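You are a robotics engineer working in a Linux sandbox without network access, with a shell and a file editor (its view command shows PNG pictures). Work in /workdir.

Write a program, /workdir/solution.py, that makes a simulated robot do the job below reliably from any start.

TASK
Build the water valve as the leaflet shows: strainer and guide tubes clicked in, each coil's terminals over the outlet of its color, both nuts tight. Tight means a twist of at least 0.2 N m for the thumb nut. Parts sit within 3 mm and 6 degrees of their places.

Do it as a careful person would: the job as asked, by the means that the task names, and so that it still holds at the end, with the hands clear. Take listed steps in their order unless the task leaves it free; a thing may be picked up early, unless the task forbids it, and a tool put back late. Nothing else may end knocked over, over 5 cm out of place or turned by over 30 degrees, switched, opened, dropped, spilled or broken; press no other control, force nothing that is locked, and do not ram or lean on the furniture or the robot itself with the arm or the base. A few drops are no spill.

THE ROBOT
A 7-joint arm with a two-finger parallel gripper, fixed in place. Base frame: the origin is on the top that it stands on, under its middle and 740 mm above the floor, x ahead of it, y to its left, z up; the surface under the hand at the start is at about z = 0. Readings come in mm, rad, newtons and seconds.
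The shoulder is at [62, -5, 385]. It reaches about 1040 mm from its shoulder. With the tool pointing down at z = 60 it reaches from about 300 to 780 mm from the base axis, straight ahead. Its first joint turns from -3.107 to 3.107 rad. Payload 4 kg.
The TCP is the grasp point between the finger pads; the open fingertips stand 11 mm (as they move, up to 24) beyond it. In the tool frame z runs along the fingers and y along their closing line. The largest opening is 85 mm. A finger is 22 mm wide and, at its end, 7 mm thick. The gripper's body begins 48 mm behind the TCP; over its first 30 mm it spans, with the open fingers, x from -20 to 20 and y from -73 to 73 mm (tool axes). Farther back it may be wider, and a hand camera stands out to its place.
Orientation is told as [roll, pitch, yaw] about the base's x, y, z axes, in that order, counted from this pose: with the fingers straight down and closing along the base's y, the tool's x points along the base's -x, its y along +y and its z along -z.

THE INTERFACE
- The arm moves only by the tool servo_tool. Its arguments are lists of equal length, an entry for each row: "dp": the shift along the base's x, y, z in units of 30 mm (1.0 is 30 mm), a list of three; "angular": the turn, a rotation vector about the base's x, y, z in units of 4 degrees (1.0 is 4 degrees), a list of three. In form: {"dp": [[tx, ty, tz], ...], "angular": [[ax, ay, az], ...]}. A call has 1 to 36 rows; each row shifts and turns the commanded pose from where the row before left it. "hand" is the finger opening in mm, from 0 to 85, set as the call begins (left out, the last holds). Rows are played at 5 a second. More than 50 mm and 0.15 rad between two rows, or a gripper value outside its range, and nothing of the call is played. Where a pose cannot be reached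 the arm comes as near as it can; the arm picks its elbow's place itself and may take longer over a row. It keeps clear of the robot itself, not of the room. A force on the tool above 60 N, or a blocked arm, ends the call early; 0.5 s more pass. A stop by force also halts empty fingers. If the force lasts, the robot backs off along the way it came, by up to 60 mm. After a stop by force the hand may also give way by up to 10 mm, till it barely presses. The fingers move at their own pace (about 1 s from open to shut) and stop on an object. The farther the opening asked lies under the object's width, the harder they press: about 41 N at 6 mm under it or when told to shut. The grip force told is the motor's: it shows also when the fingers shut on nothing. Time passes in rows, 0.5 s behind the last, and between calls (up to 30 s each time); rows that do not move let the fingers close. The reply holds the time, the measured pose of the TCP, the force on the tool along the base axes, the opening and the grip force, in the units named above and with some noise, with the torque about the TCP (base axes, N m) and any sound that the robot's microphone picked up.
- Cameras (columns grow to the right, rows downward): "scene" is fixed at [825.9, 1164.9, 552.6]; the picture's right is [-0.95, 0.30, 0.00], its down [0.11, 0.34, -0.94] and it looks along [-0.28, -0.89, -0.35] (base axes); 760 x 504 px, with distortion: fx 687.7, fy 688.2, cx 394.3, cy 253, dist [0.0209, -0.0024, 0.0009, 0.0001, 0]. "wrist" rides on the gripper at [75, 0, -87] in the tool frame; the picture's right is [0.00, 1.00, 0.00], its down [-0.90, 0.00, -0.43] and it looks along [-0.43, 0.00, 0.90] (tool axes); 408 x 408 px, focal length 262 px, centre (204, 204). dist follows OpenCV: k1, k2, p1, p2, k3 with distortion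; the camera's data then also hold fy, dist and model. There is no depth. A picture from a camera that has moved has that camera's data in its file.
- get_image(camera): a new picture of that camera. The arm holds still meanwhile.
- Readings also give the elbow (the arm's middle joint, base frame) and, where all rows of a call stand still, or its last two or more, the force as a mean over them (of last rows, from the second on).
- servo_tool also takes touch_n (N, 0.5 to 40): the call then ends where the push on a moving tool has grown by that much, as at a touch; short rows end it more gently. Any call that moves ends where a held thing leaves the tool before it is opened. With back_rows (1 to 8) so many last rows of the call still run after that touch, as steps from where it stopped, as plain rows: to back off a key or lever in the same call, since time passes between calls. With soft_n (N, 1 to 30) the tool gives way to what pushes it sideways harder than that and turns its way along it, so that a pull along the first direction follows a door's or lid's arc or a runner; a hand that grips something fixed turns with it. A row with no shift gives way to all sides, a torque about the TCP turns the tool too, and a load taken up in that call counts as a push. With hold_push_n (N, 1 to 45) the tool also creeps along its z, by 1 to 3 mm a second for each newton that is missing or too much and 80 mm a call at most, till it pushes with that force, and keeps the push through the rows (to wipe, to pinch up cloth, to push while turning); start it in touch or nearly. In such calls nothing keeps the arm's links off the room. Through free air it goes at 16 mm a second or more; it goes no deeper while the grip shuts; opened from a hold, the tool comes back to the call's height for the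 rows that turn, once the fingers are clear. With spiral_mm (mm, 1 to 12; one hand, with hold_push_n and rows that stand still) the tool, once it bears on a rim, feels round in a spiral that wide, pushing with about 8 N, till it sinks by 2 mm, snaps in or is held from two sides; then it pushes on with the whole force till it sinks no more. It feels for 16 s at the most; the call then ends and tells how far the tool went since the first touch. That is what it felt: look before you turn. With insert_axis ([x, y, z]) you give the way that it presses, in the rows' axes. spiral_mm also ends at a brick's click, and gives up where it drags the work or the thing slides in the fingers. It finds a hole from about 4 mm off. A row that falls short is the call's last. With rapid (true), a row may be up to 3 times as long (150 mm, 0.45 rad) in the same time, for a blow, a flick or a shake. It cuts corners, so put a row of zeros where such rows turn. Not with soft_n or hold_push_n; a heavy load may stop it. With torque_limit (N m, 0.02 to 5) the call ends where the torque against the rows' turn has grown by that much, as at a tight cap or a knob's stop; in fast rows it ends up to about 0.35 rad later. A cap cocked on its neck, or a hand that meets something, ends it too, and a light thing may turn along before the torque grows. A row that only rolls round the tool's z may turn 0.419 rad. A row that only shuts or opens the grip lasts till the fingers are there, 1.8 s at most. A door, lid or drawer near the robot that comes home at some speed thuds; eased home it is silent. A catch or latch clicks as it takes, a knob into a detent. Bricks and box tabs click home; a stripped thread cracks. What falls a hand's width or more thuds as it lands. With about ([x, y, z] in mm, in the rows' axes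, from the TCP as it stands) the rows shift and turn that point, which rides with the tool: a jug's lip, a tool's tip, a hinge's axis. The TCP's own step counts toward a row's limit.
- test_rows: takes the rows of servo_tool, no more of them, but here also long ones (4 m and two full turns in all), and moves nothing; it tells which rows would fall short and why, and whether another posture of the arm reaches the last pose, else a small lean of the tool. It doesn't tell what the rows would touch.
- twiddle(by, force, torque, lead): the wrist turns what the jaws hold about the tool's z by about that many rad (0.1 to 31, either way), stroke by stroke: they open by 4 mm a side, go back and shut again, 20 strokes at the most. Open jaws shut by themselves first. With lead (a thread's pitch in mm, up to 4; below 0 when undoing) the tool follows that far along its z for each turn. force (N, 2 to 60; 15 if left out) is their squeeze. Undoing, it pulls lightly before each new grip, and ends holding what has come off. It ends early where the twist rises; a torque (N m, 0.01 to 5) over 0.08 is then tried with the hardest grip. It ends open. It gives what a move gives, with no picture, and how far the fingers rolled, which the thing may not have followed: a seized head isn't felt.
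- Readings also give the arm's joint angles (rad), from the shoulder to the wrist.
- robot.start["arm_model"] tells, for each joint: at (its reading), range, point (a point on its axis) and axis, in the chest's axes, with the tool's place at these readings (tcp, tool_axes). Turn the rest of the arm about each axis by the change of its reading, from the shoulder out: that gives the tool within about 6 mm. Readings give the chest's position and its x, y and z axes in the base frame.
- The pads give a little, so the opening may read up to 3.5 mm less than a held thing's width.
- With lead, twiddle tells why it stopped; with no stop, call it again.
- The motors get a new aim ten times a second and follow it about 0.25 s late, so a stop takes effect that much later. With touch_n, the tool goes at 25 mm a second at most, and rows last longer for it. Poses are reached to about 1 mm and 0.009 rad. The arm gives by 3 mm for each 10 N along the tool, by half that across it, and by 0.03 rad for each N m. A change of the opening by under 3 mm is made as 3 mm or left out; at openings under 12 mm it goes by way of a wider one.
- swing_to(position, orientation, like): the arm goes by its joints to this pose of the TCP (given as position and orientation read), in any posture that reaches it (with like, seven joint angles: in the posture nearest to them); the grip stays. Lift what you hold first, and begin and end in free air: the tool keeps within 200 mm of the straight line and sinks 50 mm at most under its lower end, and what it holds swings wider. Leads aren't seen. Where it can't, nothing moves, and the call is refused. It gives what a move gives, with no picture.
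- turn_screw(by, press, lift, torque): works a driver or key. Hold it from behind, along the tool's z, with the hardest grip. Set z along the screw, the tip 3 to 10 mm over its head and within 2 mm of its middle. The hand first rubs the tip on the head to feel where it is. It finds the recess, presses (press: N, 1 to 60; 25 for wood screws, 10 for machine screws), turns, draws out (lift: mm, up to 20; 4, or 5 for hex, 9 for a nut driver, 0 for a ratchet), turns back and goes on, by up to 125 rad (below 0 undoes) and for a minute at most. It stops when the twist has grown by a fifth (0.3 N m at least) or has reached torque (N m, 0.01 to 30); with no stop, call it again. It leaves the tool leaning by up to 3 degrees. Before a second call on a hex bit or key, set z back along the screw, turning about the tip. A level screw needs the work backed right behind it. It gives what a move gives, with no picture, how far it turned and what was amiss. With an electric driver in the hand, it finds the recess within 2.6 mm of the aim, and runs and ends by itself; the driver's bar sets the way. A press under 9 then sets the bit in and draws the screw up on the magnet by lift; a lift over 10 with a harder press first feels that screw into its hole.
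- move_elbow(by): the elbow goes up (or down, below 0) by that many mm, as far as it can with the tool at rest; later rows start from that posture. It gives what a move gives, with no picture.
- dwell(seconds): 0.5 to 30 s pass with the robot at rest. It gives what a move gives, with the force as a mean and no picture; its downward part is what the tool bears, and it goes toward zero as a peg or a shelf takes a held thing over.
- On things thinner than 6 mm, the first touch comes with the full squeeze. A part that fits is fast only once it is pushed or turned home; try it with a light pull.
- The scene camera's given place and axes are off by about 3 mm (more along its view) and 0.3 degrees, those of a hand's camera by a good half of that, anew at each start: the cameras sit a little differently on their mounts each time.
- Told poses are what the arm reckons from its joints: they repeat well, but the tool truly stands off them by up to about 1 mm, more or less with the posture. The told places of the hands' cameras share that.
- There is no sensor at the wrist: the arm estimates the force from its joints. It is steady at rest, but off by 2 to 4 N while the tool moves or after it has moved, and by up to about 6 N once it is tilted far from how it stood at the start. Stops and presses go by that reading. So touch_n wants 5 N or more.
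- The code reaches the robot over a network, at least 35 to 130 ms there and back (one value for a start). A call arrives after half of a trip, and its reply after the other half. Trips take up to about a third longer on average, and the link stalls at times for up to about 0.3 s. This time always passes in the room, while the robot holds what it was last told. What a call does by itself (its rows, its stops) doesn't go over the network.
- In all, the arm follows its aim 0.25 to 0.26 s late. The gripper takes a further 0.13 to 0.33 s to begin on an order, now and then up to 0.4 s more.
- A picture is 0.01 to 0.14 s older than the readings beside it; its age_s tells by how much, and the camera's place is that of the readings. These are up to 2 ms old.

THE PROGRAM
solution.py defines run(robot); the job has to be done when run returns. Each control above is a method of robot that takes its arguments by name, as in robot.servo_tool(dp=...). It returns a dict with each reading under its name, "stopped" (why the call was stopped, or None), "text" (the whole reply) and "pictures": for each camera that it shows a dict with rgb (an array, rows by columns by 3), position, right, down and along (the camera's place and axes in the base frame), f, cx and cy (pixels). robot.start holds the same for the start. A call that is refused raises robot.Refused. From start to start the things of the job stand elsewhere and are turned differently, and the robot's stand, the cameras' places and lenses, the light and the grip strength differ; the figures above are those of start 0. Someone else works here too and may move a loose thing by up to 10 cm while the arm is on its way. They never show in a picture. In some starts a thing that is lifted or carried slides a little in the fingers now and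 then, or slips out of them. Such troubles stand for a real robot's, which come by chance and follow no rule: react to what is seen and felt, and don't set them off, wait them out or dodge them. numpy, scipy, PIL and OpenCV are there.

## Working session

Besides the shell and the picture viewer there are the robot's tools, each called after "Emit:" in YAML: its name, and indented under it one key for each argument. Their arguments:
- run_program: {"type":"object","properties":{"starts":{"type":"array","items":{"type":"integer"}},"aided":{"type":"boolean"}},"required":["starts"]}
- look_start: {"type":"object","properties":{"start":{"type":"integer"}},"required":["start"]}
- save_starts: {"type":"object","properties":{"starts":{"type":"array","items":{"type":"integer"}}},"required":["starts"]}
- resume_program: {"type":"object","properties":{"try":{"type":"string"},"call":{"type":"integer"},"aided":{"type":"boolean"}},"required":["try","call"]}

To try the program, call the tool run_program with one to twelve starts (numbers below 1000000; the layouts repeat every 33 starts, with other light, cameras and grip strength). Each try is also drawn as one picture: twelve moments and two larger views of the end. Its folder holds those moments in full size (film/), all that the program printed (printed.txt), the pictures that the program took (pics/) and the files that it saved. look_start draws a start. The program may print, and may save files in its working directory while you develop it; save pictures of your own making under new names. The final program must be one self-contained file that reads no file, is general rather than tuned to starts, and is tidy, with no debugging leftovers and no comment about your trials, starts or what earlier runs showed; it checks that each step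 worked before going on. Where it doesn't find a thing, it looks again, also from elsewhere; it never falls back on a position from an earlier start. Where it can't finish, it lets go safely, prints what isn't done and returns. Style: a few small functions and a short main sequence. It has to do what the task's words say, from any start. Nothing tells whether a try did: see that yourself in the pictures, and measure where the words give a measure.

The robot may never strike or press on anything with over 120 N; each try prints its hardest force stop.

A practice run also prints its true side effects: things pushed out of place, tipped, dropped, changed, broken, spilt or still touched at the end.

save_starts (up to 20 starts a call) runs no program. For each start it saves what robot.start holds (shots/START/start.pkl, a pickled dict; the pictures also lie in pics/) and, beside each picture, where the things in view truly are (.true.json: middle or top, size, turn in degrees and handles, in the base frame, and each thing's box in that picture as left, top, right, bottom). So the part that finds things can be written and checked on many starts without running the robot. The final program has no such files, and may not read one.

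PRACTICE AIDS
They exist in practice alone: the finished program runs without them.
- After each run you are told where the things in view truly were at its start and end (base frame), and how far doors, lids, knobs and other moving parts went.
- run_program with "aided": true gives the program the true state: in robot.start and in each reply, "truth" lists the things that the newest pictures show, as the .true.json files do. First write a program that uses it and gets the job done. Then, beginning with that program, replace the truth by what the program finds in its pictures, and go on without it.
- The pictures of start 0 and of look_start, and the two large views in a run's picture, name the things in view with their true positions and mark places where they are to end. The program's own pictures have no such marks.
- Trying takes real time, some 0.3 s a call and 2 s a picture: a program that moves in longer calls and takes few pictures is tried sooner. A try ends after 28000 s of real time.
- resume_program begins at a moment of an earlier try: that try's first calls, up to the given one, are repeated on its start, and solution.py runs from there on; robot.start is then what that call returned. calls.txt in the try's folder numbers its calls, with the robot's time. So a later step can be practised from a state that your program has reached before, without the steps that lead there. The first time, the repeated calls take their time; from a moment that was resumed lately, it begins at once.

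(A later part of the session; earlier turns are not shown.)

```bash
cd /workdir && cat src/40*.py src/50*.py
```

```text
# ---------------------------------------------------------------- finding things

def best_shifts(guesses, view, shifts, others=(), blur=1.0, spacing=3.0):
    """The guesses, each shifted to where its edges lie best on the picture's; those that explain most come first."""
    tried = []
    for guess in guesses:
        scores, _, count = edge_scores(guess, view, others, apply(turn(Z * heading(guess.pose[:, 0])), shifts), blur, spacing)
        offset = apply(turn(Z * heading(guess.pose[:, 0])), shifts[scores.argmax()])
        tried.append(((scores.max() - 0.15) * count, guess.moved(offset)))
    return [thing for gain, thing in sorted(tried, key=lambda entry: -entry[0]) if gain > 0]


def clearest(things, view, play):
    """Refines the things and gives the one that fits best, if it fits well."""
    fitted = [refine(thing, [view], play)[0] for thing in things]
    rated = [(np.sqrt(share) * scores[0], thing) for thing in fitted for scores, share, _ in [edge_scores(thing, view)]]
    score, thing = max(rated, key=lambda entry: entry[0], default=(0, None))
    return thing if score > 0.3 else None


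def find_valve(view):
    """Tries the valve's body at every blue or green spot, taking that for one of its outlets."""
    red, green, blue = np.log(view.smooth + 20).transpose(2, 0, 1)
    masks = {"green": green - np.maximum(red, blue) > 0.08, "blue": (blue - red > 0.4) & (blue > green)}
    guesses = [Thing("valve", shift(*spot[:2]) @ turn(Z * yaw) @ shift(-SEATS[colour], 39))
               for colour, mask in masks.items() for spot in view.ground(blobs(mask), 17) if 150 < norm(spot[:2]) < 850
               for yaw in rad(np.arange(0, 360, 5))]
    facing = [guess for guess in guesses if guess.pose[:3, 1] @ unit(guess.pose[:3, 3]) > -0.1]
    return clearest(best_shifts(facing, view, square(9, 3))[:6], view, slack(10, 10, yaw=5))


def find_beside(valve, kind, place, view):
    """Looks for the leaflet or the holder in a wide field about a place beside the valve."""
    guesses = [Thing(kind, valve.pose @ shift(*place) @ turn(Z * yaw)) for yaw in rad(np.arange(-24, 25, 2))]
    return clearest(best_shifts(guesses, view, square(160, 4), blur=1.2)[:2], view, slack(10, 10, yaw=5))


def paint_score(part, view, others):
    """How well the picture has the part's colours where the part would show them."""
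    shares = []
    for paint, points in part.shape.paints:
        points = apply(part.pose, points)
        points = points[view.sees(points, [part, *others])]
        if len(points) > 5:
            shares.append(sample(view.paints[paint], view.project(points)).mean())
    return np.mean(shares) if shares else 0.5


def match(part, view, others, leeway=0):
    """How well a part matches a picture, within some leeway, and how much that picture has to say about it."""
    size = view.pixel_size(part.middle)
    if size > 2.2 or not view.sees(apply(part.pose, part.shape.skin[::40])).any():
        return 0.0, 0.0
    shifts = square(leeway, 0.7 * size)
    scores, share, _ = edge_scores(part, view, others, shifts)
    paint = paint_score(part.moved(shifts[scores.argmax()]), view, others)
    return scores.max() * (0.3 + 0.7 * ramp(paint, 0, 0.6)), ramp(share, 0.3, 1) ** 2 / max(size, 0.7) ** 2


@functools.cache
def resting(kind, tilt):
    """The part's pose as it rests over the origin with its axis tilted by so many degrees."""
    pose = turn(X * rad(tilt))
    lowest = apply(pose @ turn(Z * np.pi), SHAPES[kind].skin)[:, 2].min()
    return shift(*-apply(pose, SHAPES[kind].middle)[:2], -lowest) @ pose


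def has_heading(part):
    return part.kind in ("yoke", "holder") or "coil" in part.kind or 0.1 < part.tilt < 3


def spots(view, kind, known, fallen):
    """Pixels, the likeliest first, with this colour and with edges in several directions, outside the known things."""
    free = view.free.copy()
    for thing in known:
        on_plate = thing.kind in ("valve", "holder") and SHAPES[kind].size < 25
        view.cover(free, thing.shape.pieces[int(on_plate):], thing.pose, 3)
    paints = {paint for paint, _ in SHAPES[kind].paints} if fallen and PARTS[kind].paint else {PARTS[kind].paint}
    colour = functools.reduce(np.maximum, (view.paints.get(paint, 1) for paint in paints))
    field = view.edge_field(0) * (ramp(norm(view.edge_field(0), axis=2), 0.25, 0.6) * free)[..., None]
    size = 4 / view.pixel_size(view.ground(view.centre, 0))
    corner = cv2.GaussianBlur(norm(field, axis=2), (0, 0), size) - norm(cv2.GaussianBlur(field, (0, 0), size), axis=2)
    level = cv2.GaussianBlur(corner * free * colour, (0, 0), size)
    while level.max() > 0.025:
        pixel = cv2.minMaxLoc(level)[3]
        cv2.circle(level, pixel, round(5 * size), 0, -1)
        yield np.array(pixel)


def overlap(one, other):
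    """Whether two things claim the same room."""
    return norm(one.middle - other.middle) < one.shape.size + other.shape.size and any(
        clearance(a.skin[::4], [b], 1) < -2.5 or b.kind != "valve" and b.shape.bounds.distance(apply(inv(b.pose), a.middle)) < 0
        for a, b in ((one, other), (other, one)))


class Bench:
    """What is known of the things on the table."""

    def __init__(self, valve, leaflet):
        self.valve, self.built, self.tight, self.loose = valve, {}, set(), []
        self.room = [leaflet, Thing("prop", leaflet.pose), Thing("wall", leaflet.pose),
                     Thing("stand", np.eye(4)), Thing("mast", np.eye(4))]
        self.guesses, self.views, self.fallen = [], [], set()
        # The field is watched in wide cells on the table and in small ones on the valve, which want a closer look.
        wide = apply(valve.pose, square(600, 40)) * (1, 1, 0) + Z * 15
        wide = np.array([cell for cell in wide[self.within(wide, 0.92)] if clearance(cell[None], self.room) > 10])
        small = apply(valve.pose, [(x, y, 0) for x in range(-108, 109, 18) for y in range(-54, 73, 18)])
        self.cells = np.vstack([wide, small + np.outer(self.floor(small) + 5, Z)])
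        self.near = np.repeat([370, 240], [len(wide), len(small)])
        self.unseen = np.repeat([1, 0.25], [len(wide), len(small)])

    @property
    def assembly(self):
        return [self.valve, *self.built.values()]

    @property
    def things(self):
        return self.assembly + self.room + self.loose

    def within(self, points, share=1.0):
        """Whether points lie in the field about the valve in which parts are looked for, or in its inner share."""
        return norm(apply(inv(self.valve.pose), points)[..., :2] / (600, 410), axis=-1) < share

    def besides(self, part):
        return [thing for thing in self.things if thing is not part and (thing not in self.loose or not overlap(thing, part))]

    def floor(self, points):
        """The height of the table, the valve or the holder under each of the points."""
        heights = np.zeros(len(points))
        for thing in self.assembly + [part for part in self.loose if part.kind == "holder"]:
            for piece in thing.shape.pieces:
                pose = thing.pose @ piece.pose
                z = apply(pose, piece.hull)[:, 2]
                over = piece.distance(apply(inv(pose), points * (1, 1, 0) + Z * z.mean())) <= 0
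                heights = np.maximum(heights, over * z.max())
        return heights

    def coverage(self, camera):
        """How well a camera shows each cell of the field."""
        seen = camera.sees(self.cells, self.assembly + self.room)
        return seen * ramp(norm(self.cells - camera.eye, axis=1) / self.near, 1.45, 1)

    def weigh(self, part, view):
        score, weight = match(part, view, self.besides(part), leeway=3)
        part.evidence = min(part.evidence + weight * (score - PARTS[part.kind].least), 0.6)
        return score

    def rests(self, view, kind, pixel):
        """The ways in which a part of this kind may rest at this pixel, but for its heading."""
        spec, heights = PARTS[kind], np.arange(0, 100 if kind in self.fallen else 5, 1.5)
        for tilt in spec.tilts[:None if kind in self.fallen else spec.usual]:
            rolls = range(60, 301, 40) if tilt == 90 and "coil" in kind else [0]
            parts = [Thing(kind, resting(kind, tilt) @ turn(Z * roll)) for roll in rad(rolls)]
            under = self.floor(view.ground(pixel, heights[:, None] + parts[0].middle[2])) * (kind != "holder")
            for floor in set(under[abs(under - heights) < 1].round()) or [0]:
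                yield [part.moved((*view.ground(pixel, part.middle[2] + floor)[:2], floor)) for part in parts], floor

    def search(self, view, kind, pixel):
        """The best match near this pixel for each way in which a part of this kind may rest."""
        for parts, floor in self.rests(view, kind, pixel):
            size, others = view.pixel_size(parts[0].middle), self.assembly if kind in self.fallen else ()
            others = [thing for thing in others if norm(thing.middle - parts[0].middle) < thing.shape.size + 30]
            if SHAPES[kind].size > 50:
                shifts = np.array([(x, y, 0) for x in np.arange(-96, 97, 4) for y in np.arange(-21, 22, 3)])
                guesses = [parts[0].moved(0, Z * yaw) for yaw in rad(np.arange(0, 180 if kind == "yoke" else 360, 4))]
                guesses = best_shifts(guesses, view, shifts, blur=1.5, spacing=7)[:3]
                guesses = best_shifts(guesses, view, square(3, size))
            else:
                yaws = rad(np.arange(0, 360 if has_heading(parts[0]) else 1, 15))
                guesses = [part.moved(0, Z * yaw) for part in parts for yaw in yaws]
                guesses = best_shifts(guesses, view, square(16, max(1.7 * size, 1.5)))
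            for guess in guesses[:1]:
                step = (self.floor(guess.middle[None])[0] - floor) * (kind != "holder")
                guess = guess.moved(Z * step * (abs(step) < 5))
                yield refine(guess, [view], slack(4, 4, yaw=8 * has_heading(guess)), others)[0]

    def choose(self):
        """Keeps the guesses that explain most and leave each other room."""
        self.guesses = [guess for guess in self.guesses if guess.evidence > -0.3]
        self.loose = []
        for guess in sorted(self.guesses, key=lambda guess: -guess.evidence * guess.shape.size):
            if guess.evidence > 0.01 and not any(overlap(guess, part) for part in self.loose):
                self.loose.append(guess)

    def missing(self, kind, evidence=0.2):
        return (PARTS[kind].count - sum(step.kind == kind for step in self.built)
                - sum(part.kind == kind and part.evidence > evidence for part in self.loose))

    def take_in(self, view):
        """Weighs what is known against a new picture, and looks for further parts in it."""
        view = view.without(self.assembly)
        self.views = self.views[-12:] + [view]
        self.unseen *= 0.2 ** self.coverage(view)
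        scores = {guess: self.weigh(guess, view) for guess in self.guesses}
        self.choose()
        for kind in PARTS:
            fallen = kind in self.fallen
            known = [part for part in self.loose if part.evidence > 0.2 or scores.get(part, 1) > PARTS[part.kind].least + 0.1]
            known = [part for part in known if part.kind != "holder"] if fallen else known + self.assembly
            for pixel in itertools.islice(spots(view, kind, known + self.room, fallen), 12 * (self.missing(kind) > 0)):
                place, fresh = view.ground(pixel, 12), [p for p in self.loose if p.kind == kind and p not in scores]
                if view.pixel_size(place) < 2 and self.within(place, 1 + 0.3 * fallen) and clearance(place[None], fresh, 20) > 15:
                    for part in self.search(view, kind, pixel):
                        if not any(overlap(part, thing) for thing in self.assembly + self.room):
                            self.consider(part, view)
            if fallen and self.missing(kind) > 0:
                self.try_seats(kind, view)

    def try_seats(self, kind, view):
        """Looks whether a part has fallen right into an empty place of its kind."""
        for step in STEPS:
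            if step.kind == kind and step not in self.built:
                part = Thing(kind, raised(self.valve.pose @ shift(*step.place), PROUD.get(kind, 0)))
                guesses = [part.moved(0, Z * yaw) for yaw in rad(range(0, 360 if "coil" in kind else 1, 10))]
                for guess in best_shifts(guesses, view, square(1, 1), self.assembly)[:1]:
                    self.consider(guess, view)

    def consider(self, part, view):
        score, weight = match(part, view, self.besides(part))
        if weight and score > PARTS[part.kind].least - 0.04:
            for earlier in self.views:
                self.weigh(part, earlier)
            self.guesses.append(part)
            self.choose()

    def forget(self, part):
        """Drops a part that leaves its place, and the pictures that show it there."""
        self.guesses = [guess for guess in self.guesses if guess is not part and not overlap(guess, part)]
        self.views = []
        self.choose()

    def lose(self, part):
        """Notes that a part is to be looked for about the place where it was."""
        self.forget(part)
        self.unseen += 3 * np.exp(-(norm((self.cells - part.middle)[:, :2], axis=1) / 130) ** 2)

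    def add(self, part):
        part.evidence = 0.3
        self.guesses.append(part)
        self.choose()


# ---------------------------------------------------------------- planning a move

# In the part's frame, `take` is the tool's pose as the fingers close and `tool` its pose once they hold.
# `rest` is the part's pose over the origin when it is let go.
Grip = collections.namedtuple("Grip", "take tool rest width opening")
Move = collections.namedtuple("Move", "grip way places")
Drag = collections.namedtuple("Drag", "tool pull way")
BACK = 50  # the hand looks at a part from this far before it takes it
HOVER = 14  # and at the part when it is this far from touching down


def bearings(part, tilt, fitting):
    """Ways to turn the tool to a part that is to be let go with this tilt, each with a cost.

    The tool spins about the part's axis and leans about the closing line. The yoke may also roll into the grip.
    """
    spins = (0, 180) if part.kind == "yoke" or fitting and "coil" in part.kind else range(0, 360, 15)
    leans = range(-30, 31, 5) if fitting else range(-175, 181, 5)
    rolls = (0, -5, 5, -12, 12, -20, 20) if part.kind == "yoke" else (0,)
    for spin, lean, roll in itertools.product(rad(spins), rad(leans), rad(rolls)):
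        spun = shift(z=9) @ turn(X * roll) @ shift(z=-9) @ turn(Z * spin)
        taking = part.pose @ spun @ turn(Y * lean) @ DOWN
        if lean_of(taking) < rad(66) and abs(taking[2, 1]) < 0.55:
            rest = resting(part.kind, tilt) @ turn(Z * np.copysign(np.pi / 2, lean)) if tilt else np.eye(4)
            both = np.array([lean_of(taking), lean_of(rest @ turn(Y * lean) @ DOWN)])
            if both[1] < rad(71):
                cost = 1.5 * both.sum() + 2 * both @ both + 6 * abs(taking[2, 1]) + 6 * abs(roll)
                yield (spun, spin, lean, rest), taking, cost


@functools.cache
def pinch(hold, lean, floors, aside):
    """The leaning tool's pose that has most of the hold between the pads, and the length that it holds.

    The hand stays above the `floors`, each given as the bottom row of a pose of the part over it.
    """
    turned, tip = turn(Y * lean) @ DOWN, fingertip(hold.width)
    skin, pad = apply(turned, hand_skin(hold.width + 10)), apply(turned, fingers(round(hold.width)).pieces[0].hull)
    x, depth, z = (grid.ravel() for grid in np.meshgrid(np.arange(-8, 9, 2), np.arange(0, 10, 1.0),
                                                        np.arange(hold.low - 8, hold.high + 1)))
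    origins = Z * z[:, None] - apply(turned, np.stack([x, 0 * x, tip - depth], 1))
    gap = np.min([origins @ up + height + (skin @ up).min() for *up, height in floors], axis=0)
    free = (origins[:, 2] + pad[:, 2].min() > hold.above - 0.01) & (gap > 0.5)
    axis = (Z * spread(hold.low, hold.high, 1)[:, None] - origins[:, None]) @ turned[:3, :3]
    inside = np.minimum(11 - abs(axis[..., 0]), np.minimum(tip - axis[..., 2] + 2, axis[..., 2] - tip + 37))
    held = ramp(inside, 1.5, 4).mean(1) * (hold.high - hold.low) * free
    best = np.argmax(np.minimum(held, 16) - 0.6 * abs(x - aside) - 2 * ramp(gap, 3, 0) - 100 * ~free)
    return shift(*origins[best]) @ turned, held[best]


def room_cost(tool, width, opening, things):
    """The price of little room for the hand, open and shut; infinite where there is none."""
    room = clearance(apply(tool, np.vstack([hand_skin(opening), fingers(round(width)).skin[:300]])), things, 9)
    return 4 * ((9 - room) / 6) ** 2 if room > 1.5 else np.inf


def cheapest(options, price):
    """Options in the order of their whole cost. Each comes with a first cost, and `price` adds the rest lazily."""
    queue = [(cost, False, number, option) for number, (option, cost) in enumerate(options)]
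    heapq.heapify(queue)
    while queue and queue[0][0] < np.inf:
        cost, priced, number, option = heapq.heappop(queue)
        if priced:
            yield option
        else:
            option, extra = price(option)
            heapq.heappush(queue, (cost + extra, True, number, option))


def way_cost(arm, start, goal):
    """The price of the way from start to goal, and of an awkward posture there."""
    before, after, stretch = arm.joints.rough(start), arm.joints.rough(goal), arm.joints.stretch(goal)
    return (0.25 * abs(after - before).max() + norm(goal[:3, 2:] - start[:3, 2:], axis=0) @ (0.25, 0.001)
            + 0.1 * abs(after[6]) + ramp(stretch, 330, 250) * lean_of(goal))


def grips(arm, bench, part, tilt, fitting):
    """Grips that have room where the part is, the best first."""
    others, on_floor = bench.besides(part), raised(part.pose, -part.skin[:, 2].min())

    def price(option):
        hold, (spun, spin, lean, rest) = option
        floors = tuple(tuple(pose[2].round(2)) for pose in (on_floor @ spun, rest))
        wanted, priced = min(9, 0.8 * (hold.high - max(hold.low, hold.above))), [(None, np.inf)]
        for aside, extra in itertools.product((0, -6, 6), (18, 8)):
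            tool, held = pinch(hold, lean, floors, aside)
            taking = part.pose @ spun @ tool
            if held < 0.5 * wanted or not all(arm.joints.within_reach(taking @ shift(z=-z)) for z in (0, BACK)):
                break
            grip = Grip(spun @ tool, turn(Z * spin) @ tool, rest @ turn(-Z * spin * bool(tilt)), hold.width, hold.width + extra)
            if (part.shape.gap(apply(grip.take, fingers(round(hold.width) + 3).skin)) < 0.2
                    or apply(grip.rest, part.shape.skin)[:, 2].min() < -0.6):
                break
            room = room_cost(taking, hold.width, hold.width + extra, others)
            priced.append((grip, room + (extra < 18) + abs(aside) / 5 + 4 * max(0, 1 - held / wanted)))
            if room < 1:
                break
        return min(priced, key=lambda entry: entry[1])

    holds = list(enumerate(HOLDS[part.kind][:1 if fitting else None]))
    return cheapest([((hold, bearing), cost + 2 * rank + way_cost(arm, arm.pose, taking))
                     for bearing, taking, cost in bearings(part, tilt, fitting) for rank, hold in holds], price)


def roomy(arm, start, grip, places, things):
    """Of the places (each with a cost) where a part may be let go, those that leave the hand room, the best first."""
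    def price(place):
        tool = place @ grip.rest @ grip.tool
        if not all(arm.joints.within_reach(raised(tool, up)) for up in (0, 60)):
            return None, np.inf
        cost = room_cost(tool, grip.width, grip.width + 9, things)
        return place, cost if cost == np.inf else cost + room_cost(tool @ shift(z=-BACK), grip.width, grip.width + 9, things)

    return cheapest([(place, cost + way_cost(arm, start, place @ grip.rest @ grip.tool)) for place, cost in places], price)


def clear_spots(bench, part):
    """A few clear spots of the table, handy to the part, the valve and the arm, each with a cost."""
    points = apply(bench.valve.pose, square(390, 30)) * (1, 1, 0)
    points = points[bench.within(points, 0.65) & (abs(norm(points, axis=1) - 530) < 170)]
    room = np.array([clearance(point + np.outer([12, 40], Z), bench.besides(part), 90) for point in points])
    costs = (norm(points - part.middle, axis=1) + norm(points - bench.valve.middle, axis=1)
             + abs(norm(points, axis=1) - 540)) / 800 + (90 - room) / 20
    chosen = []
    for index in np.argsort(costs):
        if room[index] > 35 and len(chosen) < 8 and all(norm(points[index] - spot) > 70 for spot, _ in chosen):
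            chosen.append((points[index], costs[index]))
    return chosen


def layovers(arm, bench, part, tilt):
    """Places to set a part down with this tilt. One that is left lying must be easy to stand up from there."""
    for spot, cost in clear_spots(bench, part):
        for yaw in range(0, 360, 30):
            place = shift(*spot) @ turn(Z * rad(yaw))
            next_tool = place @ shift(0, -12, 22) @ turn(X * rad(52)) @ turn(Z * rad(-90)) @ DOWN
            if not tilt or (place[:3, 1] @ unit(spot) > 0.3 and arm.joints.within_reach(next_tool @ shift(z=-BACK)) and
                            clearance(apply(next_tool @ shift(z=-12), hand_skin(35)), bench.besides(part)) > 12):
                yield place, cost


def carried(grip, kind):
    """The skin of the hand with the part in it."""
    return np.vstack([hand_skin(grip.width), apply(inv(grip.tool), SHAPES[kind].skin[::4])])


def plan_carry(arm, start, angles, kind, grip, places, height, things):
    """The first of the places that the held part can be brought down on from this height, and the way there."""
    for place in places:
        goal = place @ grip.rest @ grip.tool
        ways = (plan(start, angles, raised(goal, height), carried(grip, kind), things)
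                for plan in (arm.joints.glide, arm.joints.plan))
        way = next(filter(None, ways), None)
        leave = [goal, *line(goal, goal @ shift(z=-BACK), 20), *arm.joints.column(goal @ shift(z=-BACK), 220)]
        if (way and arm.joints.follow(way.angles, leave) is not None
                and all(clearance(apply(pose, hand_skin(grip.width + 9)), things) > 1 for pose in leave)):
            return place, way
    return None


def plan_move(arm, bench, part, places, height, tilt=0, fitting=False):
    """A way to take the part and to bring it down on one of the places from this height; None if there is none."""
    others = bench.besides(part)
    pairs = ((grip, list(itertools.islice(roomy(arm, part.pose @ grip.take, grip, places, others), 6)))
             for grip in itertools.islice(grips(arm, bench, part, tilt, fitting), 200))
    for grip, options in itertools.islice((pair for pair in pairs if pair[1]), 25):
        tool = part.pose @ grip.take
        look = arm.plan(tool @ shift(z=-BACK), hand_skin(grip.opening), bench.things)
        angles = arm.joints.follow(look.angles, line(tool @ shift(z=-BACK), tool)) if look else None
        if angles is not None and plan_carry(arm, tool, angles, part.kind, grip, options, height, others):
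            return Move(grip, look, places)
    return None


def plan_fitting(arm, bench, part, step):
    """A move that takes the part straight into the valve, or None."""
    turns = (0,) if "coil" in part.kind else (0, 180) if part.kind == "yoke" else range(0, 360, 15)
    places = [(bench.valve.pose @ shift(*step.place) @ turn(Z * yaw), 0) for yaw in rad(turns)]
    return plan_move(arm, bench, part, places, step.entry + HOVER, fitting=True) if part.tilt < 0.2 else None


def plan_layover(arm, bench, part):
    """A move that sets the part down on a clear spot, as nearly upright as it can, or None."""
    moves = (plan_move(arm, bench, part, list(layovers(arm, bench, part, tilt)), HOVER, tilt)
             for tilt in PARTS[part.kind].tilts[:2] if rad(tilt) < part.tilt + 0.3)
    return next(filter(None, moves), None)


def pulls(bench, part):
    """Shifts that slide a part into the open or toward the arm's easy reach, each with a cost."""
    others, skin = bench.besides(part), part.skin[::3] + Z * 1.5
    tightest = min(clearance(skin, others), 0) - 1
    for angle in rad(range(0, 360, 15)):
        way = np.array([np.cos(angle), np.sin(angle), 0])
        for length in range(5, 61, 5):
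            if clearance(skin + way * length, others) < tightest:
                break
            end = (part.middle + way * length) * (1, 1, 0) + Z * 35
            if length % 20 == 0:
                yield way * length, length / 80 - clearance(end[None], others, 32) / 4 + max(abs(norm(end) - 530) - 200, 0) / 15


def plan_drag(arm, bench, part):
    """Where to set the shut fingertips on a part that no grip gets at, and how to pull it from there; or None."""
    others, top = bench.besides(part), part.skin[part.skin[:, 2] > part.skin[:, 2].max() - 1].mean(0)

    def price(option):
        tool, pull = option
        poses = [shift(*pull * t - Z * 2) @ tool for t in np.linspace(0, 1, 7)]
        poses += [pose @ shift(z=-back) for pose in (poses[0], poses[-1]) for back in (15, 30, BACK)]
        cost = 0
        for pose in poses:
            cost = max(cost, room_cost(pose, 0, 0, others) if arm.joints.within_reach(pose) else np.inf)
            if cost == np.inf or apply(pose, hand_skin(0))[:, 2].min() < 1:
                return None, np.inf
        return option, cost

    tips = [(0, 0), (0, -7), (0, 7), (20, -9), (-20, 9), (40, -10), (-40, 10)]
    tools = [shift(*top) @ turn(Z * rad(spin)) @ turn(Y * rad(lean)) @ DOWN @ shift(-x, 0, -fingertip(0))
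             for spin in range(0, 360, 30) for lean, x in tips]
    costs = [3 * lean_of(tool) + norm(np.cross(top - tool[:3, 3], tool[:3, 2])) / 7 + way_cost(arm, arm.pose, tool) for tool in tools]
    options = [((tool, pull), cost + extra) for pull, extra in pulls(bench, part) for tool, cost in zip(tools, costs)]
    for tool, pull in itertools.islice(cheapest(options, price), 20):
        way = arm.plan(tool @ shift(z=-BACK), hand_skin(30), bench.things)
        if way:
            return Drag(tool, pull, way)
    return None
```

```bash
cd /workdir && cat src/60*.py src/70*.py src/80*.py
```

```text
# ---------------------------------------------------------------- looking round

def overhead(arm, point, height, spin):
    """The tool straight down at a height over a point, spun from where the last joint is at its middle."""
    return shift(*point[:2], height) @ turn(Z * (heading(point - arm.joints.shoulder) + spin + np.pi)) @ DOWN


def go_to_any(arm, poses, things):
    """Takes the empty hand to the first of the poses that it can get to, and opens it wide there."""
    ways = (arm.plan(pose, hand_skin(arm.width), things) for pose in poses
            if arm.joints.within_reach(pose) and clearance(apply(pose, hand_skin(85)), things) > 12)
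    arm.travel(next(filter(None, ways), None), hand=85)


def wide_views(arm):
    """Pictures of the whole table: the fixed camera's and the hand's, at first from where it is and then from elsewhere."""
    yield View(arm.robot.start["pictures"]["scene"])
    yield arm.view(arm.robot.start["pictures"]["wrist"])
    for bearing in rad([0, 35, -35, -70, 65]):
        point = arm.joints.shoulder + apply(turn(Z * bearing), X * 370)
        with contextlib.suppress(Trouble):
            go_to_any(arm, [overhead(arm, point, 350, spin) for spin in (2.6, -2.6)], [Thing("mast", np.eye(4))])
        yield View(arm.robot.get_image(camera="scene")["pictures"]["scene"])
        yield arm.view()


def find_room(arm):
    """The valve and the leaflet, roughly."""
    valve = None
    for view in wide_views(arm):
        valve = find_valve(view) or valve
        leaflet = valve and find_beside(valve, "leaflet", (0, 195), view)
        if leaflet:
            return valve, leaflet
    raise Hopeless("the valve and its leaflet were not found")


def set_up(arm):
    """Finds the valve and the leaflet, and learns from the valve how the hand's camera truly sits."""
    valve, leaflet = find_room(arm)
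    things, views, fits = Bench(valve, leaflet).things, [], []
    away = valve.middle - arm.joints.shoulder
    over = arm.joints.shoulder + away * max(1, 280 / norm(away[:2]))
    for spin in np.array([2, 0, -2, -1, 1]) * np.sign(arm.angles[6]):
        if len(fits) < 3:
            with contextlib.suppress(Trouble):
                go_to_any(arm, [overhead(arm, over, height, spin) for height in (150, 200)], things)
                views.append(arm.view())
                guesses = best_shifts([valve.moved(0, Z * yaw) for yaw in rad([-2, 0, 2])], views[-1], square(16, 1.5))
                fits += filter(None, [clearest(guesses[:2], views[-1], slack(5, 5, yaw=3))])
    if not fits:
        raise Hopeless("the hand's camera does not show the valve")
    middle = fits[0].moved(np.mean([fit.middle for fit in fits], axis=0) - fits[0].middle)
    close, arm.offset = refine(middle, views, slack(10, 10, yaw=3), reaches=(5, 3, 2, 1.5, 1.5, 1.5),
                               mount=slack(2, 2, 2, 0.3, 0.3, 0.3))
    bench = Bench(close, Thing("leaflet", close.pose @ inv(valve.pose) @ leaflet.pose))
    views = [view.at(view.pose @ arm.offset) for view in views]
    table = [bench.cells[(bench.coverage(view) > 0.5) & (bench.floor(bench.cells) == 0)] * (1, 1, 0) for view in views]
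    arm.wood = np.median(np.vstack([sample(view.chroma, view.project(points)) for view, points in zip(views, table)]), 0)
    for view in views:
        view.tell_paints(arm.wood)
        bench.take_in(view)
    return bench


def survey(arm, bench, done):
    """Takes pictures where most of the field is still unseen, till `done`, which is told how much the next would show."""
    poses = [overhead(arm, point, 230 if near > 300 else 140, spin)
             for point, near in zip(bench.cells[::5], bench.near[::5]) for spin in np.arange(-2.5, 2.6, 1)]
    poses = [pose for pose in poses if arm.joints.within_reach(pose)
             and clearance(apply(pose, hand_skin(85)[::5]), bench.assembly + bench.room) > 25]
    view = arm.view()
    bench.take_in(view)
    camera = inv(arm.pose) @ view.pose
    gains = np.array([bench.coverage(view.at(pose @ camera)) for pose in poses])
    for _ in range(16):
        gain = gains @ bench.unseen
        if done(gain.max()):
            return
        best = np.argsort(-gain / [1 + way_cost(arm, arm.pose, pose) for pose in poses])[:60]
        with contextlib.suppress(Trouble):
            go_to_any(arm, [poses[i] for i in best], bench.things)
        bench.take_in(arm.view())


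def all_found(bench, gain):
    return gain < 3 or gain < 14 and all(bench.missing(kind, 0.06) <= 0 for kind in PARTS)


def look_down(arm, bench, point):
    """A picture from straight above a point."""
    tools = [overhead(arm, point, 0, spin) @ turn(Y * lean) for spin in np.arange(-2.75, 2.8, 0.5) for lean in (0, 0.25, 0.5)]
    tools = [shift(*point + Z * 180 - apply(tool, arm.eye)) @ tool for tool in tools]
    go_to_any(arm, sorted(tools, key=lambda tool: way_cost(arm, arm.pose, tool)), bench.things)
    return arm.view()


def side_views(arm, bench, point):
    """Close pictures of a point of the valve, from one side after another."""
    for spin in np.array([2.4, 0.8, -0.8, -2.4]) * np.sign(arm.angles[6]):
        tools = [overhead(arm, point, height, spin) @ turn(Y * lean) for height in (135, 180) for lean in (0, 0.3, -0.3)]
        with contextlib.suppress(Trouble):
            go_to_any(arm, tools, bench.things)
            yield arm.view()


def relocate(bench, part, view, yaws=range(-12, 13, 4)):
    """The part as a close picture shows it, or None where it is not about its place."""
    others = bench.besides(part)
    view = view.without([thing for thing in bench.assembly if thing is not part])
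    guesses = [part.moved(0, Z * yaw) for yaw in rad(yaws if has_heading(part) else [0])]
    guesses = best_shifts(guesses, view, square(9, 1), others)[:2]
    plays = [(slack(2, 2, 2, 5, 5, 5), 0.06)] + [(slack(2, 2, 0.3, yaw=4 * has_heading(part)), 0)] * (part.tilt < 0.02)
    fits = [(refine(guess, [view], play, others)[0], doubt) for guess in guesses for play, doubt in plays]
    if part.kind in bench.fallen:
        fits += [(fit, 0.1) for fit in bench.search(view, part.kind, view.project(part.middle))
                 if not any(overlap(fit, thing) for thing in bench.assembly if thing is not part)]
    rated = [(match(fit, view, others)[0], doubt, fit) for fit, doubt in fits]
    score, _, found = max(rated, key=lambda entry: entry[0] - entry[1], default=(0, 0, None))
    return found if score > 0.7 * PARTS[part.kind].least else None


def find_in_hand(bench, part, tool, view, squash):
    """The held part as the picture shows it. It may have slid or tipped between the pads, and a soft one is squashed."""
    axes, rated, view = tool[:3, :3].T, [], view.without(bench.assembly)
    pinched = inv(part.pose) @ tool @ np.diag([1, squash, 1, 1]) @ inv(tool) @ part.pose
    slides = np.array([(x, 0, z) for x in np.arange(-5, 5.1, 0.5) for z in range(-2, 9, 2)])
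    for pitch in range(-15, 16, 3):
        guess = Thing(part.kind, part.pose @ pinched).moved(0, axes[1] * rad(pitch))
        scores, _, count = edge_scores(guess, view, bench.things, slides @ axes)
        scores = scores - (abs(slides) @ (0.15, 0, 0.2) + 0.2 * abs(pitch)) / np.sqrt(count + 1)
        rated.append((scores.max(), guess.moved(slides[scores.argmax()] @ axes)))
    play = np.vstack([slack(0.7, 0.3, 0.3, 0.3, 0.7) @ np.kron(np.eye(2), axes),
                      np.append(0 * Z, part.pose[:3, 2] * (0.1 if "coil" in part.kind else 0.01 * has_heading(part)))])
    found = refine(max(rated, key=lambda pair: pair[0])[1], [view], play, bench.things, (5, 3, 2, 1.5, 1.5))[0]
    found, blur = Thing(part.kind, found.pose @ inv(pinched)), 0.5 + 4 * (1 - squash)
    return found.moved(-axes[0] * np.clip((found.middle - part.middle) @ axes[0], -blur, blur))


# ---------------------------------------------------------------- handling parts

def check_place(bench, part, view, **options):
    """Sets a part's pose right by a close picture. True if the part is there and has hardly moved."""
    found = relocate(bench, part, view, **options)
    same = found and norm(found.middle - part.middle) < 6 and norm(rotation_between(part.pose, found.pose)) < 0.25
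    if found:
        bench.forget(part)
        part.pose = found.pose
        bench.add(part)
    else:
        print(f"the {part.kind} is not where it was seen")
        bench.lose(part)
    bench.take_in(view)
    return same


def approach(arm, bench, part, move):
    """Goes to the part and looks at it closely. True if it lies as the move was planned for."""
    arm.travel(move.way, hand=move.grip.opening)
    return (check_place(bench, part, arm.view(), **{"yaws": [0]} if "coil" in part.kind else {})
            and room_cost(part.pose @ move.grip.take, move.grip.width, move.grip.opening, bench.besides(part)) < np.inf)


def take(arm, bench, part, grip):
    """Closes the fingers on the part, and notes the grip as it came out."""
    goal = part.pose @ grip.take
    arm.move(goal @ shift(z=12 - BACK))
    if arm.move(goal, touch_n=8):
        arm.move(raised(arm.pose, 1.5))
    arrived = norm(arm.pose[:3, 3] - goal[:3, 3]) < 6
    for _ in range(2):
        if arrived and not arm.holds:
            arm.set_fingers(max(grip.width - 6, 0))
    if not arm.holds or arm.width > grip.width + 2:
        let_go(arm, grip)
        bench.lose(part)
        raise Trouble(f"the fingers did not close on the {part.kind}")
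    off = inv(goal) @ arm.pose
    tool = grip.tool @ shift(off[0, 3], 0, off[2, 3]) @ turn(Y * rotation_between(np.eye(4), off)[1])
    arm.load = part.kind, grip._replace(tool=tool)
    bench.forget(part)


def let_go(arm, grip):
    arm.load = None
    arm.set_fingers(grip.width + 9)
    arm.move(arm.pose @ shift(z=-BACK))


def drag(arm, bench, part):
    """Pulls a part out of a tight spot with the shut fingertips."""
    plan = plan_drag(arm, bench, part)
    if not plan:
        bench.lose(part)
        raise Trouble(f"there is no way to get at the {part.kind}")
    arm.travel(plan.way, hand=30)
    before = part.middle
    if check_place(bench, part, arm.view()):
        tool = shift(*part.middle - before) @ plan.tool
        arm.set_fingers(0)
        arm.move(raised(tool, 8))
        arm.move(raised(tool, -5), touch_n=5)
        arm.move(raised(arm.pose, min(0.3 * (arm.reading["ft_force"][2] - 6), 0)))
        arm.move(shift(*plan.pull) @ arm.pose, touch_n=20)
        arm.move(raised(arm.pose, 8))
        arm.move(arm.pose @ shift(z=-BACK))
        bench.forget(part)
        bench.lose(part.moved(plan.pull))
        bench.fallen.add(part.kind)


def carry(arm, bench, places, height):
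    """Takes the held part to the best of the places, and stays this high over it. Gives that place."""
    options = itertools.islice(roomy(arm, arm.pose, arm.load[1], places, bench.things), 12)
    place, way = plan_carry(arm, arm.pose, arm.angles, *arm.load, options, height, bench.things) or (None, None)
    arm.travel(way)
    return place


def sight(arm, bench):
    """Learns from a picture how the part now sits in the fingers. Gives the picture."""
    (kind, grip), view = arm.load, arm.view()
    part = find_in_hand(bench, arm.held, arm.pose, view, min(1, (arm.width + 1) / grip.width))
    arm.load = kind, grip._replace(tool=inv(part.pose) @ arm.pose)
    return view


def set_down(arm, bench, places):
    place = carry(arm, bench, places, HOVER)
    sight(arm, bench)
    kind, grip = arm.load
    goal = place @ grip.rest @ grip.tool
    arm.move(raised(goal, -3), touch_n=6)
    bench.add(Thing(kind, shift(*arm.pose[:2, 3] - goal[:2, 3]) @ place @ grip.rest))
    let_go(arm, grip)


# ---------------------------------------------------------------- building

def seat(arm, kind, goal):
    """Lowers the held part into its place. True if it went in, and with a snap where it has to click."""
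    def above():
        return arm.pose[2, 3] - goal[2, 3] - PROUD.get(kind, 0)

    arm.heard = ""
    arm.move(raised(goal, -4 if kind == "plunger" else -1), touch_n=7)
    DEV("lowered", arm, goal)
    if above() > 2.5:
        arm.press(10, spiral_mm=2.5)
        DEV("spiral", arm, goal)
    if kind not in ("strainer", "tube") or above() > 2.5:
        return {"plunger": -2.8, "nut": -4}.get(kind, -6) < above() <= 2.5
    for options in ({}, {"spiral_mm": 2.5}, {}):
        if "snap" not in arm.heard:
            arm.press(45, **options)
            DEV("pressed", arm, goal)
    return "snap" in arm.heard


def fit(arm, bench, step, places):
    """Puts the held part into the valve and looks whether it sits right. A nut that is held upright is not let go."""
    place = carry(arm, bench, places, step.entry + HOVER)
    for _ in range(3):
        view = sight(arm, bench)
        others = [arm.held, *bench.built.values(), *bench.loose]
        valve = refine(bench.valve, [view], slack(1.5, 1.5, 1, 0.2, 0.2, 0.3), others)[0]
        grip = arm.load[1]
        goal = valve.pose @ inv(bench.valve.pose) @ place @ grip.tool
        if room_cost(raised(goal, 3), grip.width, grip.width + 5, bench.things) == np.inf:
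            raise Trouble(f"the {step.kind} has slid too far in the fingers")
        arm.move(raised(goal, step.entry + 3))
        if seat(arm, step.kind, goal):
            bench.built[step], arm.load = Thing(step.kind, place), None
            if step.kind != "nut" or lean_of(arm.pose) > 0.035:
                let_go(arm, grip)
            if step.kind not in PROUD:
                inspect(arm, bench, [step], [arm.view()])
            return
        arm.move(raised(goal, step.entry + HOVER))
    raise Trouble(f"the {step.kind} does not go home")


def sits(part, found):
    """Whether a part was found at its place, with a margin on what the task allows."""
    rotation = rotation_between(part.pose, found.pose)
    return (norm(found.middle - part.middle) < 2.8 and found.tilt < rad(5)
            and (not has_heading(part) or abs(rotation[2]) < rad(3)))


def inspect(arm, bench, steps, views=()):
    """Looks whether the parts of these steps sit in their places. Those that don't count as loose again."""
    unseen = list(steps)
    for view in itertools.chain(views, side_views(arm, bench, bench.valve.middle)):
        for step in unseen[:]:
            found = relocate(bench, bench.built[step], view)
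            if found:
                unseen.remove(step)
            if found and not sits(bench.built[step], found):
                print(f"the {bench.built.pop(step).kind} does not sit right")
                bench.add(found)
        if not unseen:
            break
    for step in unseen:
        print(f"the {step.kind} is not in its place")
        bench.lose(bench.built.pop(step))
        bench.fallen.add(step.kind)


def uncovered(bench):
    """The steps whose parts sit loosely in the valve with nothing over them."""
    steps = [step for step in STEPS if step in bench.built]
    return [step for index, step in enumerate(steps) if step.kind not in PROUD and not any(
        later.place[0] == step.place[0] or "yoke" in (step.kind, later.kind) for later in steps[index + 1:])]


def best_arc(arm, bench, nut):
    """The longest run of tool poses that goes clockwise round the nut with reach and room."""
    hold, runs = HOLDS["nut"][0], []

    def usable(pose):
        return (arm.joints.within_reach(pose) and arm.joints.posture(pose) is not None
                and room_cost(pose, hold.width, hold.width + 12, bench.besides(nut)) < np.inf)

    for lean in rad([0, -20, 20, -30, 30]):
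        tool = pinch(hold, lean, ((0, 0, 1, 0),), 0)[0]
        poses = [nut.pose @ turn(-Z * spin) @ tool for spin in rad(range(0, 720, 6))]
        runs += [list(run) for good, run in itertools.groupby(poses, usable) if good]
        if runs and not lean:
            break
    longest = max(runs, key=len, default=[])
    return longest[max(0, len(longest) // 2 - 12):][:24]


def turn_by_strokes(arm, arc):
    """Turns a nut with a leaning hand, to and fro along the arc. True once two strokes running have met the twist."""
    width, stalled = HOLDS["nut"][0].width, False
    for stroke in range(600 // len(arc)):
        level = [raised(pose, PROUD["nut"] * max(0.5 - stroke * len(arc) / 720, 0)) for pose in arc]
        arm.move(level[0])
        arm.set_fingers(width - 6)
        stopped = arm.play([raised(pose, -0.02 * row) for row, pose in enumerate(level[1:])], level[0], torque_limit=TIGHT)
        reached = int(np.argmin([norm(rotation_between(arm.pose, pose)) for pose in arc]))
        DEV("stroke %d/%d M%s" % (reached, len(arc), arm.reading["moment"]), arm, level[reached])
        arm.set_fingers(width + 12)
        if stopped and stalled and reached < 6:
            return True
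        stalled = stopped
        arm.play(level[reached::-1], level[reached])
    return False


def twiddle(arm):
    """Turns a nut with the wrist. True once the twist has risen."""
    for _ in range(4):
        if "twist" in (arm.call("twiddle", by=31, force=20, torque=TIGHT, lead=1) or ""):
            return True
    return False


def tighten(arm, bench, step):
    """Screws down a nut that sits on its stud, and looks whether it has run down. The hand may still be holding it."""
    nut = bench.built[step]
    if not arm.holds:
        arc = best_arc(arm, bench, nut)
        if len(arc) < 4:
            raise Hopeless("there is no room to turn the nut")
        start = raised(arc[0] if lean_of(arc[0]) > 0.1 else arc[len(arc) // 2], PROUD["nut"] / 2)
        arm.travel(arm.plan(start @ shift(z=-BACK), hand_skin(36), bench.things), hand=36)
        arm.move(start)
    tight = twiddle(arm) if lean_of(arm.pose) < 0.1 else turn_by_strokes(arm, arc)
    arm.move(arm.pose @ shift(z=-BACK))
    view = arm.view()
    low, high = (match(nut.moved(Z * up), view, bench.besides(nut), leeway=1)[0] for up in (0, PROUD["nut"]))
    DEV("nut low %.2f high %.2f" % (low, high), arm)
    if not tight or low < high:
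        raise Trouble("the nut is not tight yet")
    bench.tight.add(step)


def pick(arm, bench, kind):
    """The part of this kind to go for next: a clearly seen one near the valve. Lost parts are looked for first."""
    for _ in range(3):
        if bench.missing(kind, 0.06) > 0:
            survey(arm, bench, lambda gain: gain < 2 or bench.missing(kind, 0.06) <= 0)
        parts = [part for part in bench.loose if part.kind == kind]
        if parts:
            return min(parts, key=lambda part: (-min(part.evidence, 0.1), norm(part.middle - bench.valve.middle)))
        bench.fallen.add(kind)
        bench.unseen += 0.5
    raise Hopeless(f"no {kind} was found")


def advance(arm, bench, step):
    """Fits a part for the step, or sets it down or drags it so that it is easier to fit."""
    part = pick(arm, bench, step.kind)
    if "coil" in part.kind:
        check_place(bench, part, look_down(arm, bench, part.middle), yaws=range(0, 360, 4))
    if part not in bench.loose:
        return
    fitting = plan_fitting(arm, bench, part, step)
    move = fitting or plan_layover(arm, bench, part)
    if not move:
        drag(arm, bench, part)
    elif approach(arm, bench, part, move):
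        take(arm, bench, part, move.grip)
        if fitting:
            fit(arm, bench, step, move.places)
        else:
            set_down(arm, bench, move.places)


def free_hand(arm, bench):
    """Sets down what the hand still holds, or notes where to look for what it has lost."""
    if arm.load:
        set_down(arm, bench, list(layovers(arm, bench, arm.held, 0)))
    if arm.dropped:
        bench.lose(arm.dropped)
        bench.fallen.add(arm.dropped.kind)
        arm.dropped = None
        arm.rise(arm.pose[2, 3] + 50)


def recover(arm, bench):
    """After a mishap: frees the hand, and if it was near the valve, looks what still sits there."""
    near = norm((arm.pose[:3, 3] - bench.valve.middle)[:2]) < 140
    free_hand(arm, bench)
    if near and uncovered(bench):
        inspect(arm, bench, uncovered(bench))


def open_steps(bench):
    return [step for step in STEPS if step not in bench.built or step.kind == "nut" and step not in bench.tight]


def build(arm, bench):
    """Works on the first step that is not done, till all are or one of them has had too many goes."""
    goes, shaken = collections.Counter(), False
    while open_steps(bench):
        step = open_steps(bench)[0]
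        DEV(step, arm, bench)
        goes[step] += 1
        if goes[step] > 25:
            raise Hopeless(f"the {step.kind} could not be fitted")
        try:
            if shaken:
                recover(arm, bench)
            elif step in bench.built:
                tighten(arm, bench, step)
            else:
                advance(arm, bench, step)
            shaken = False
        except Trouble as trouble:
            print(trouble)
            shaken = True


def withdraw(arm, bench):
    """Leaves the hand empty and well above the table."""
    with contextlib.suppress(Trouble):
        if bench:
            free_hand(arm, bench)
    with contextlib.suppress(Trouble):
        if arm.load:
            arm.move(raised(arm.pose, -arm.held.skin[:, 2].min()), touch_n=6)
        arm.load = None
        arm.set_fingers(min(arm.width + 12, 85))
        arm.rise(230)


def run(robot):
    arm, bench = Arm(robot), None
    try:
        bench = set_up(arm)
        survey(arm, bench, lambda gain: all_found(bench, gain))
        build(arm, bench)
    except (Trouble, Hopeless) as trouble:
        print(trouble)
    withdraw(arm, bench)
    left = open_steps(bench) if bench else STEPS
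    print("not done: " + ", ".join(step.kind for step in left) if left else "the valve is built")
```

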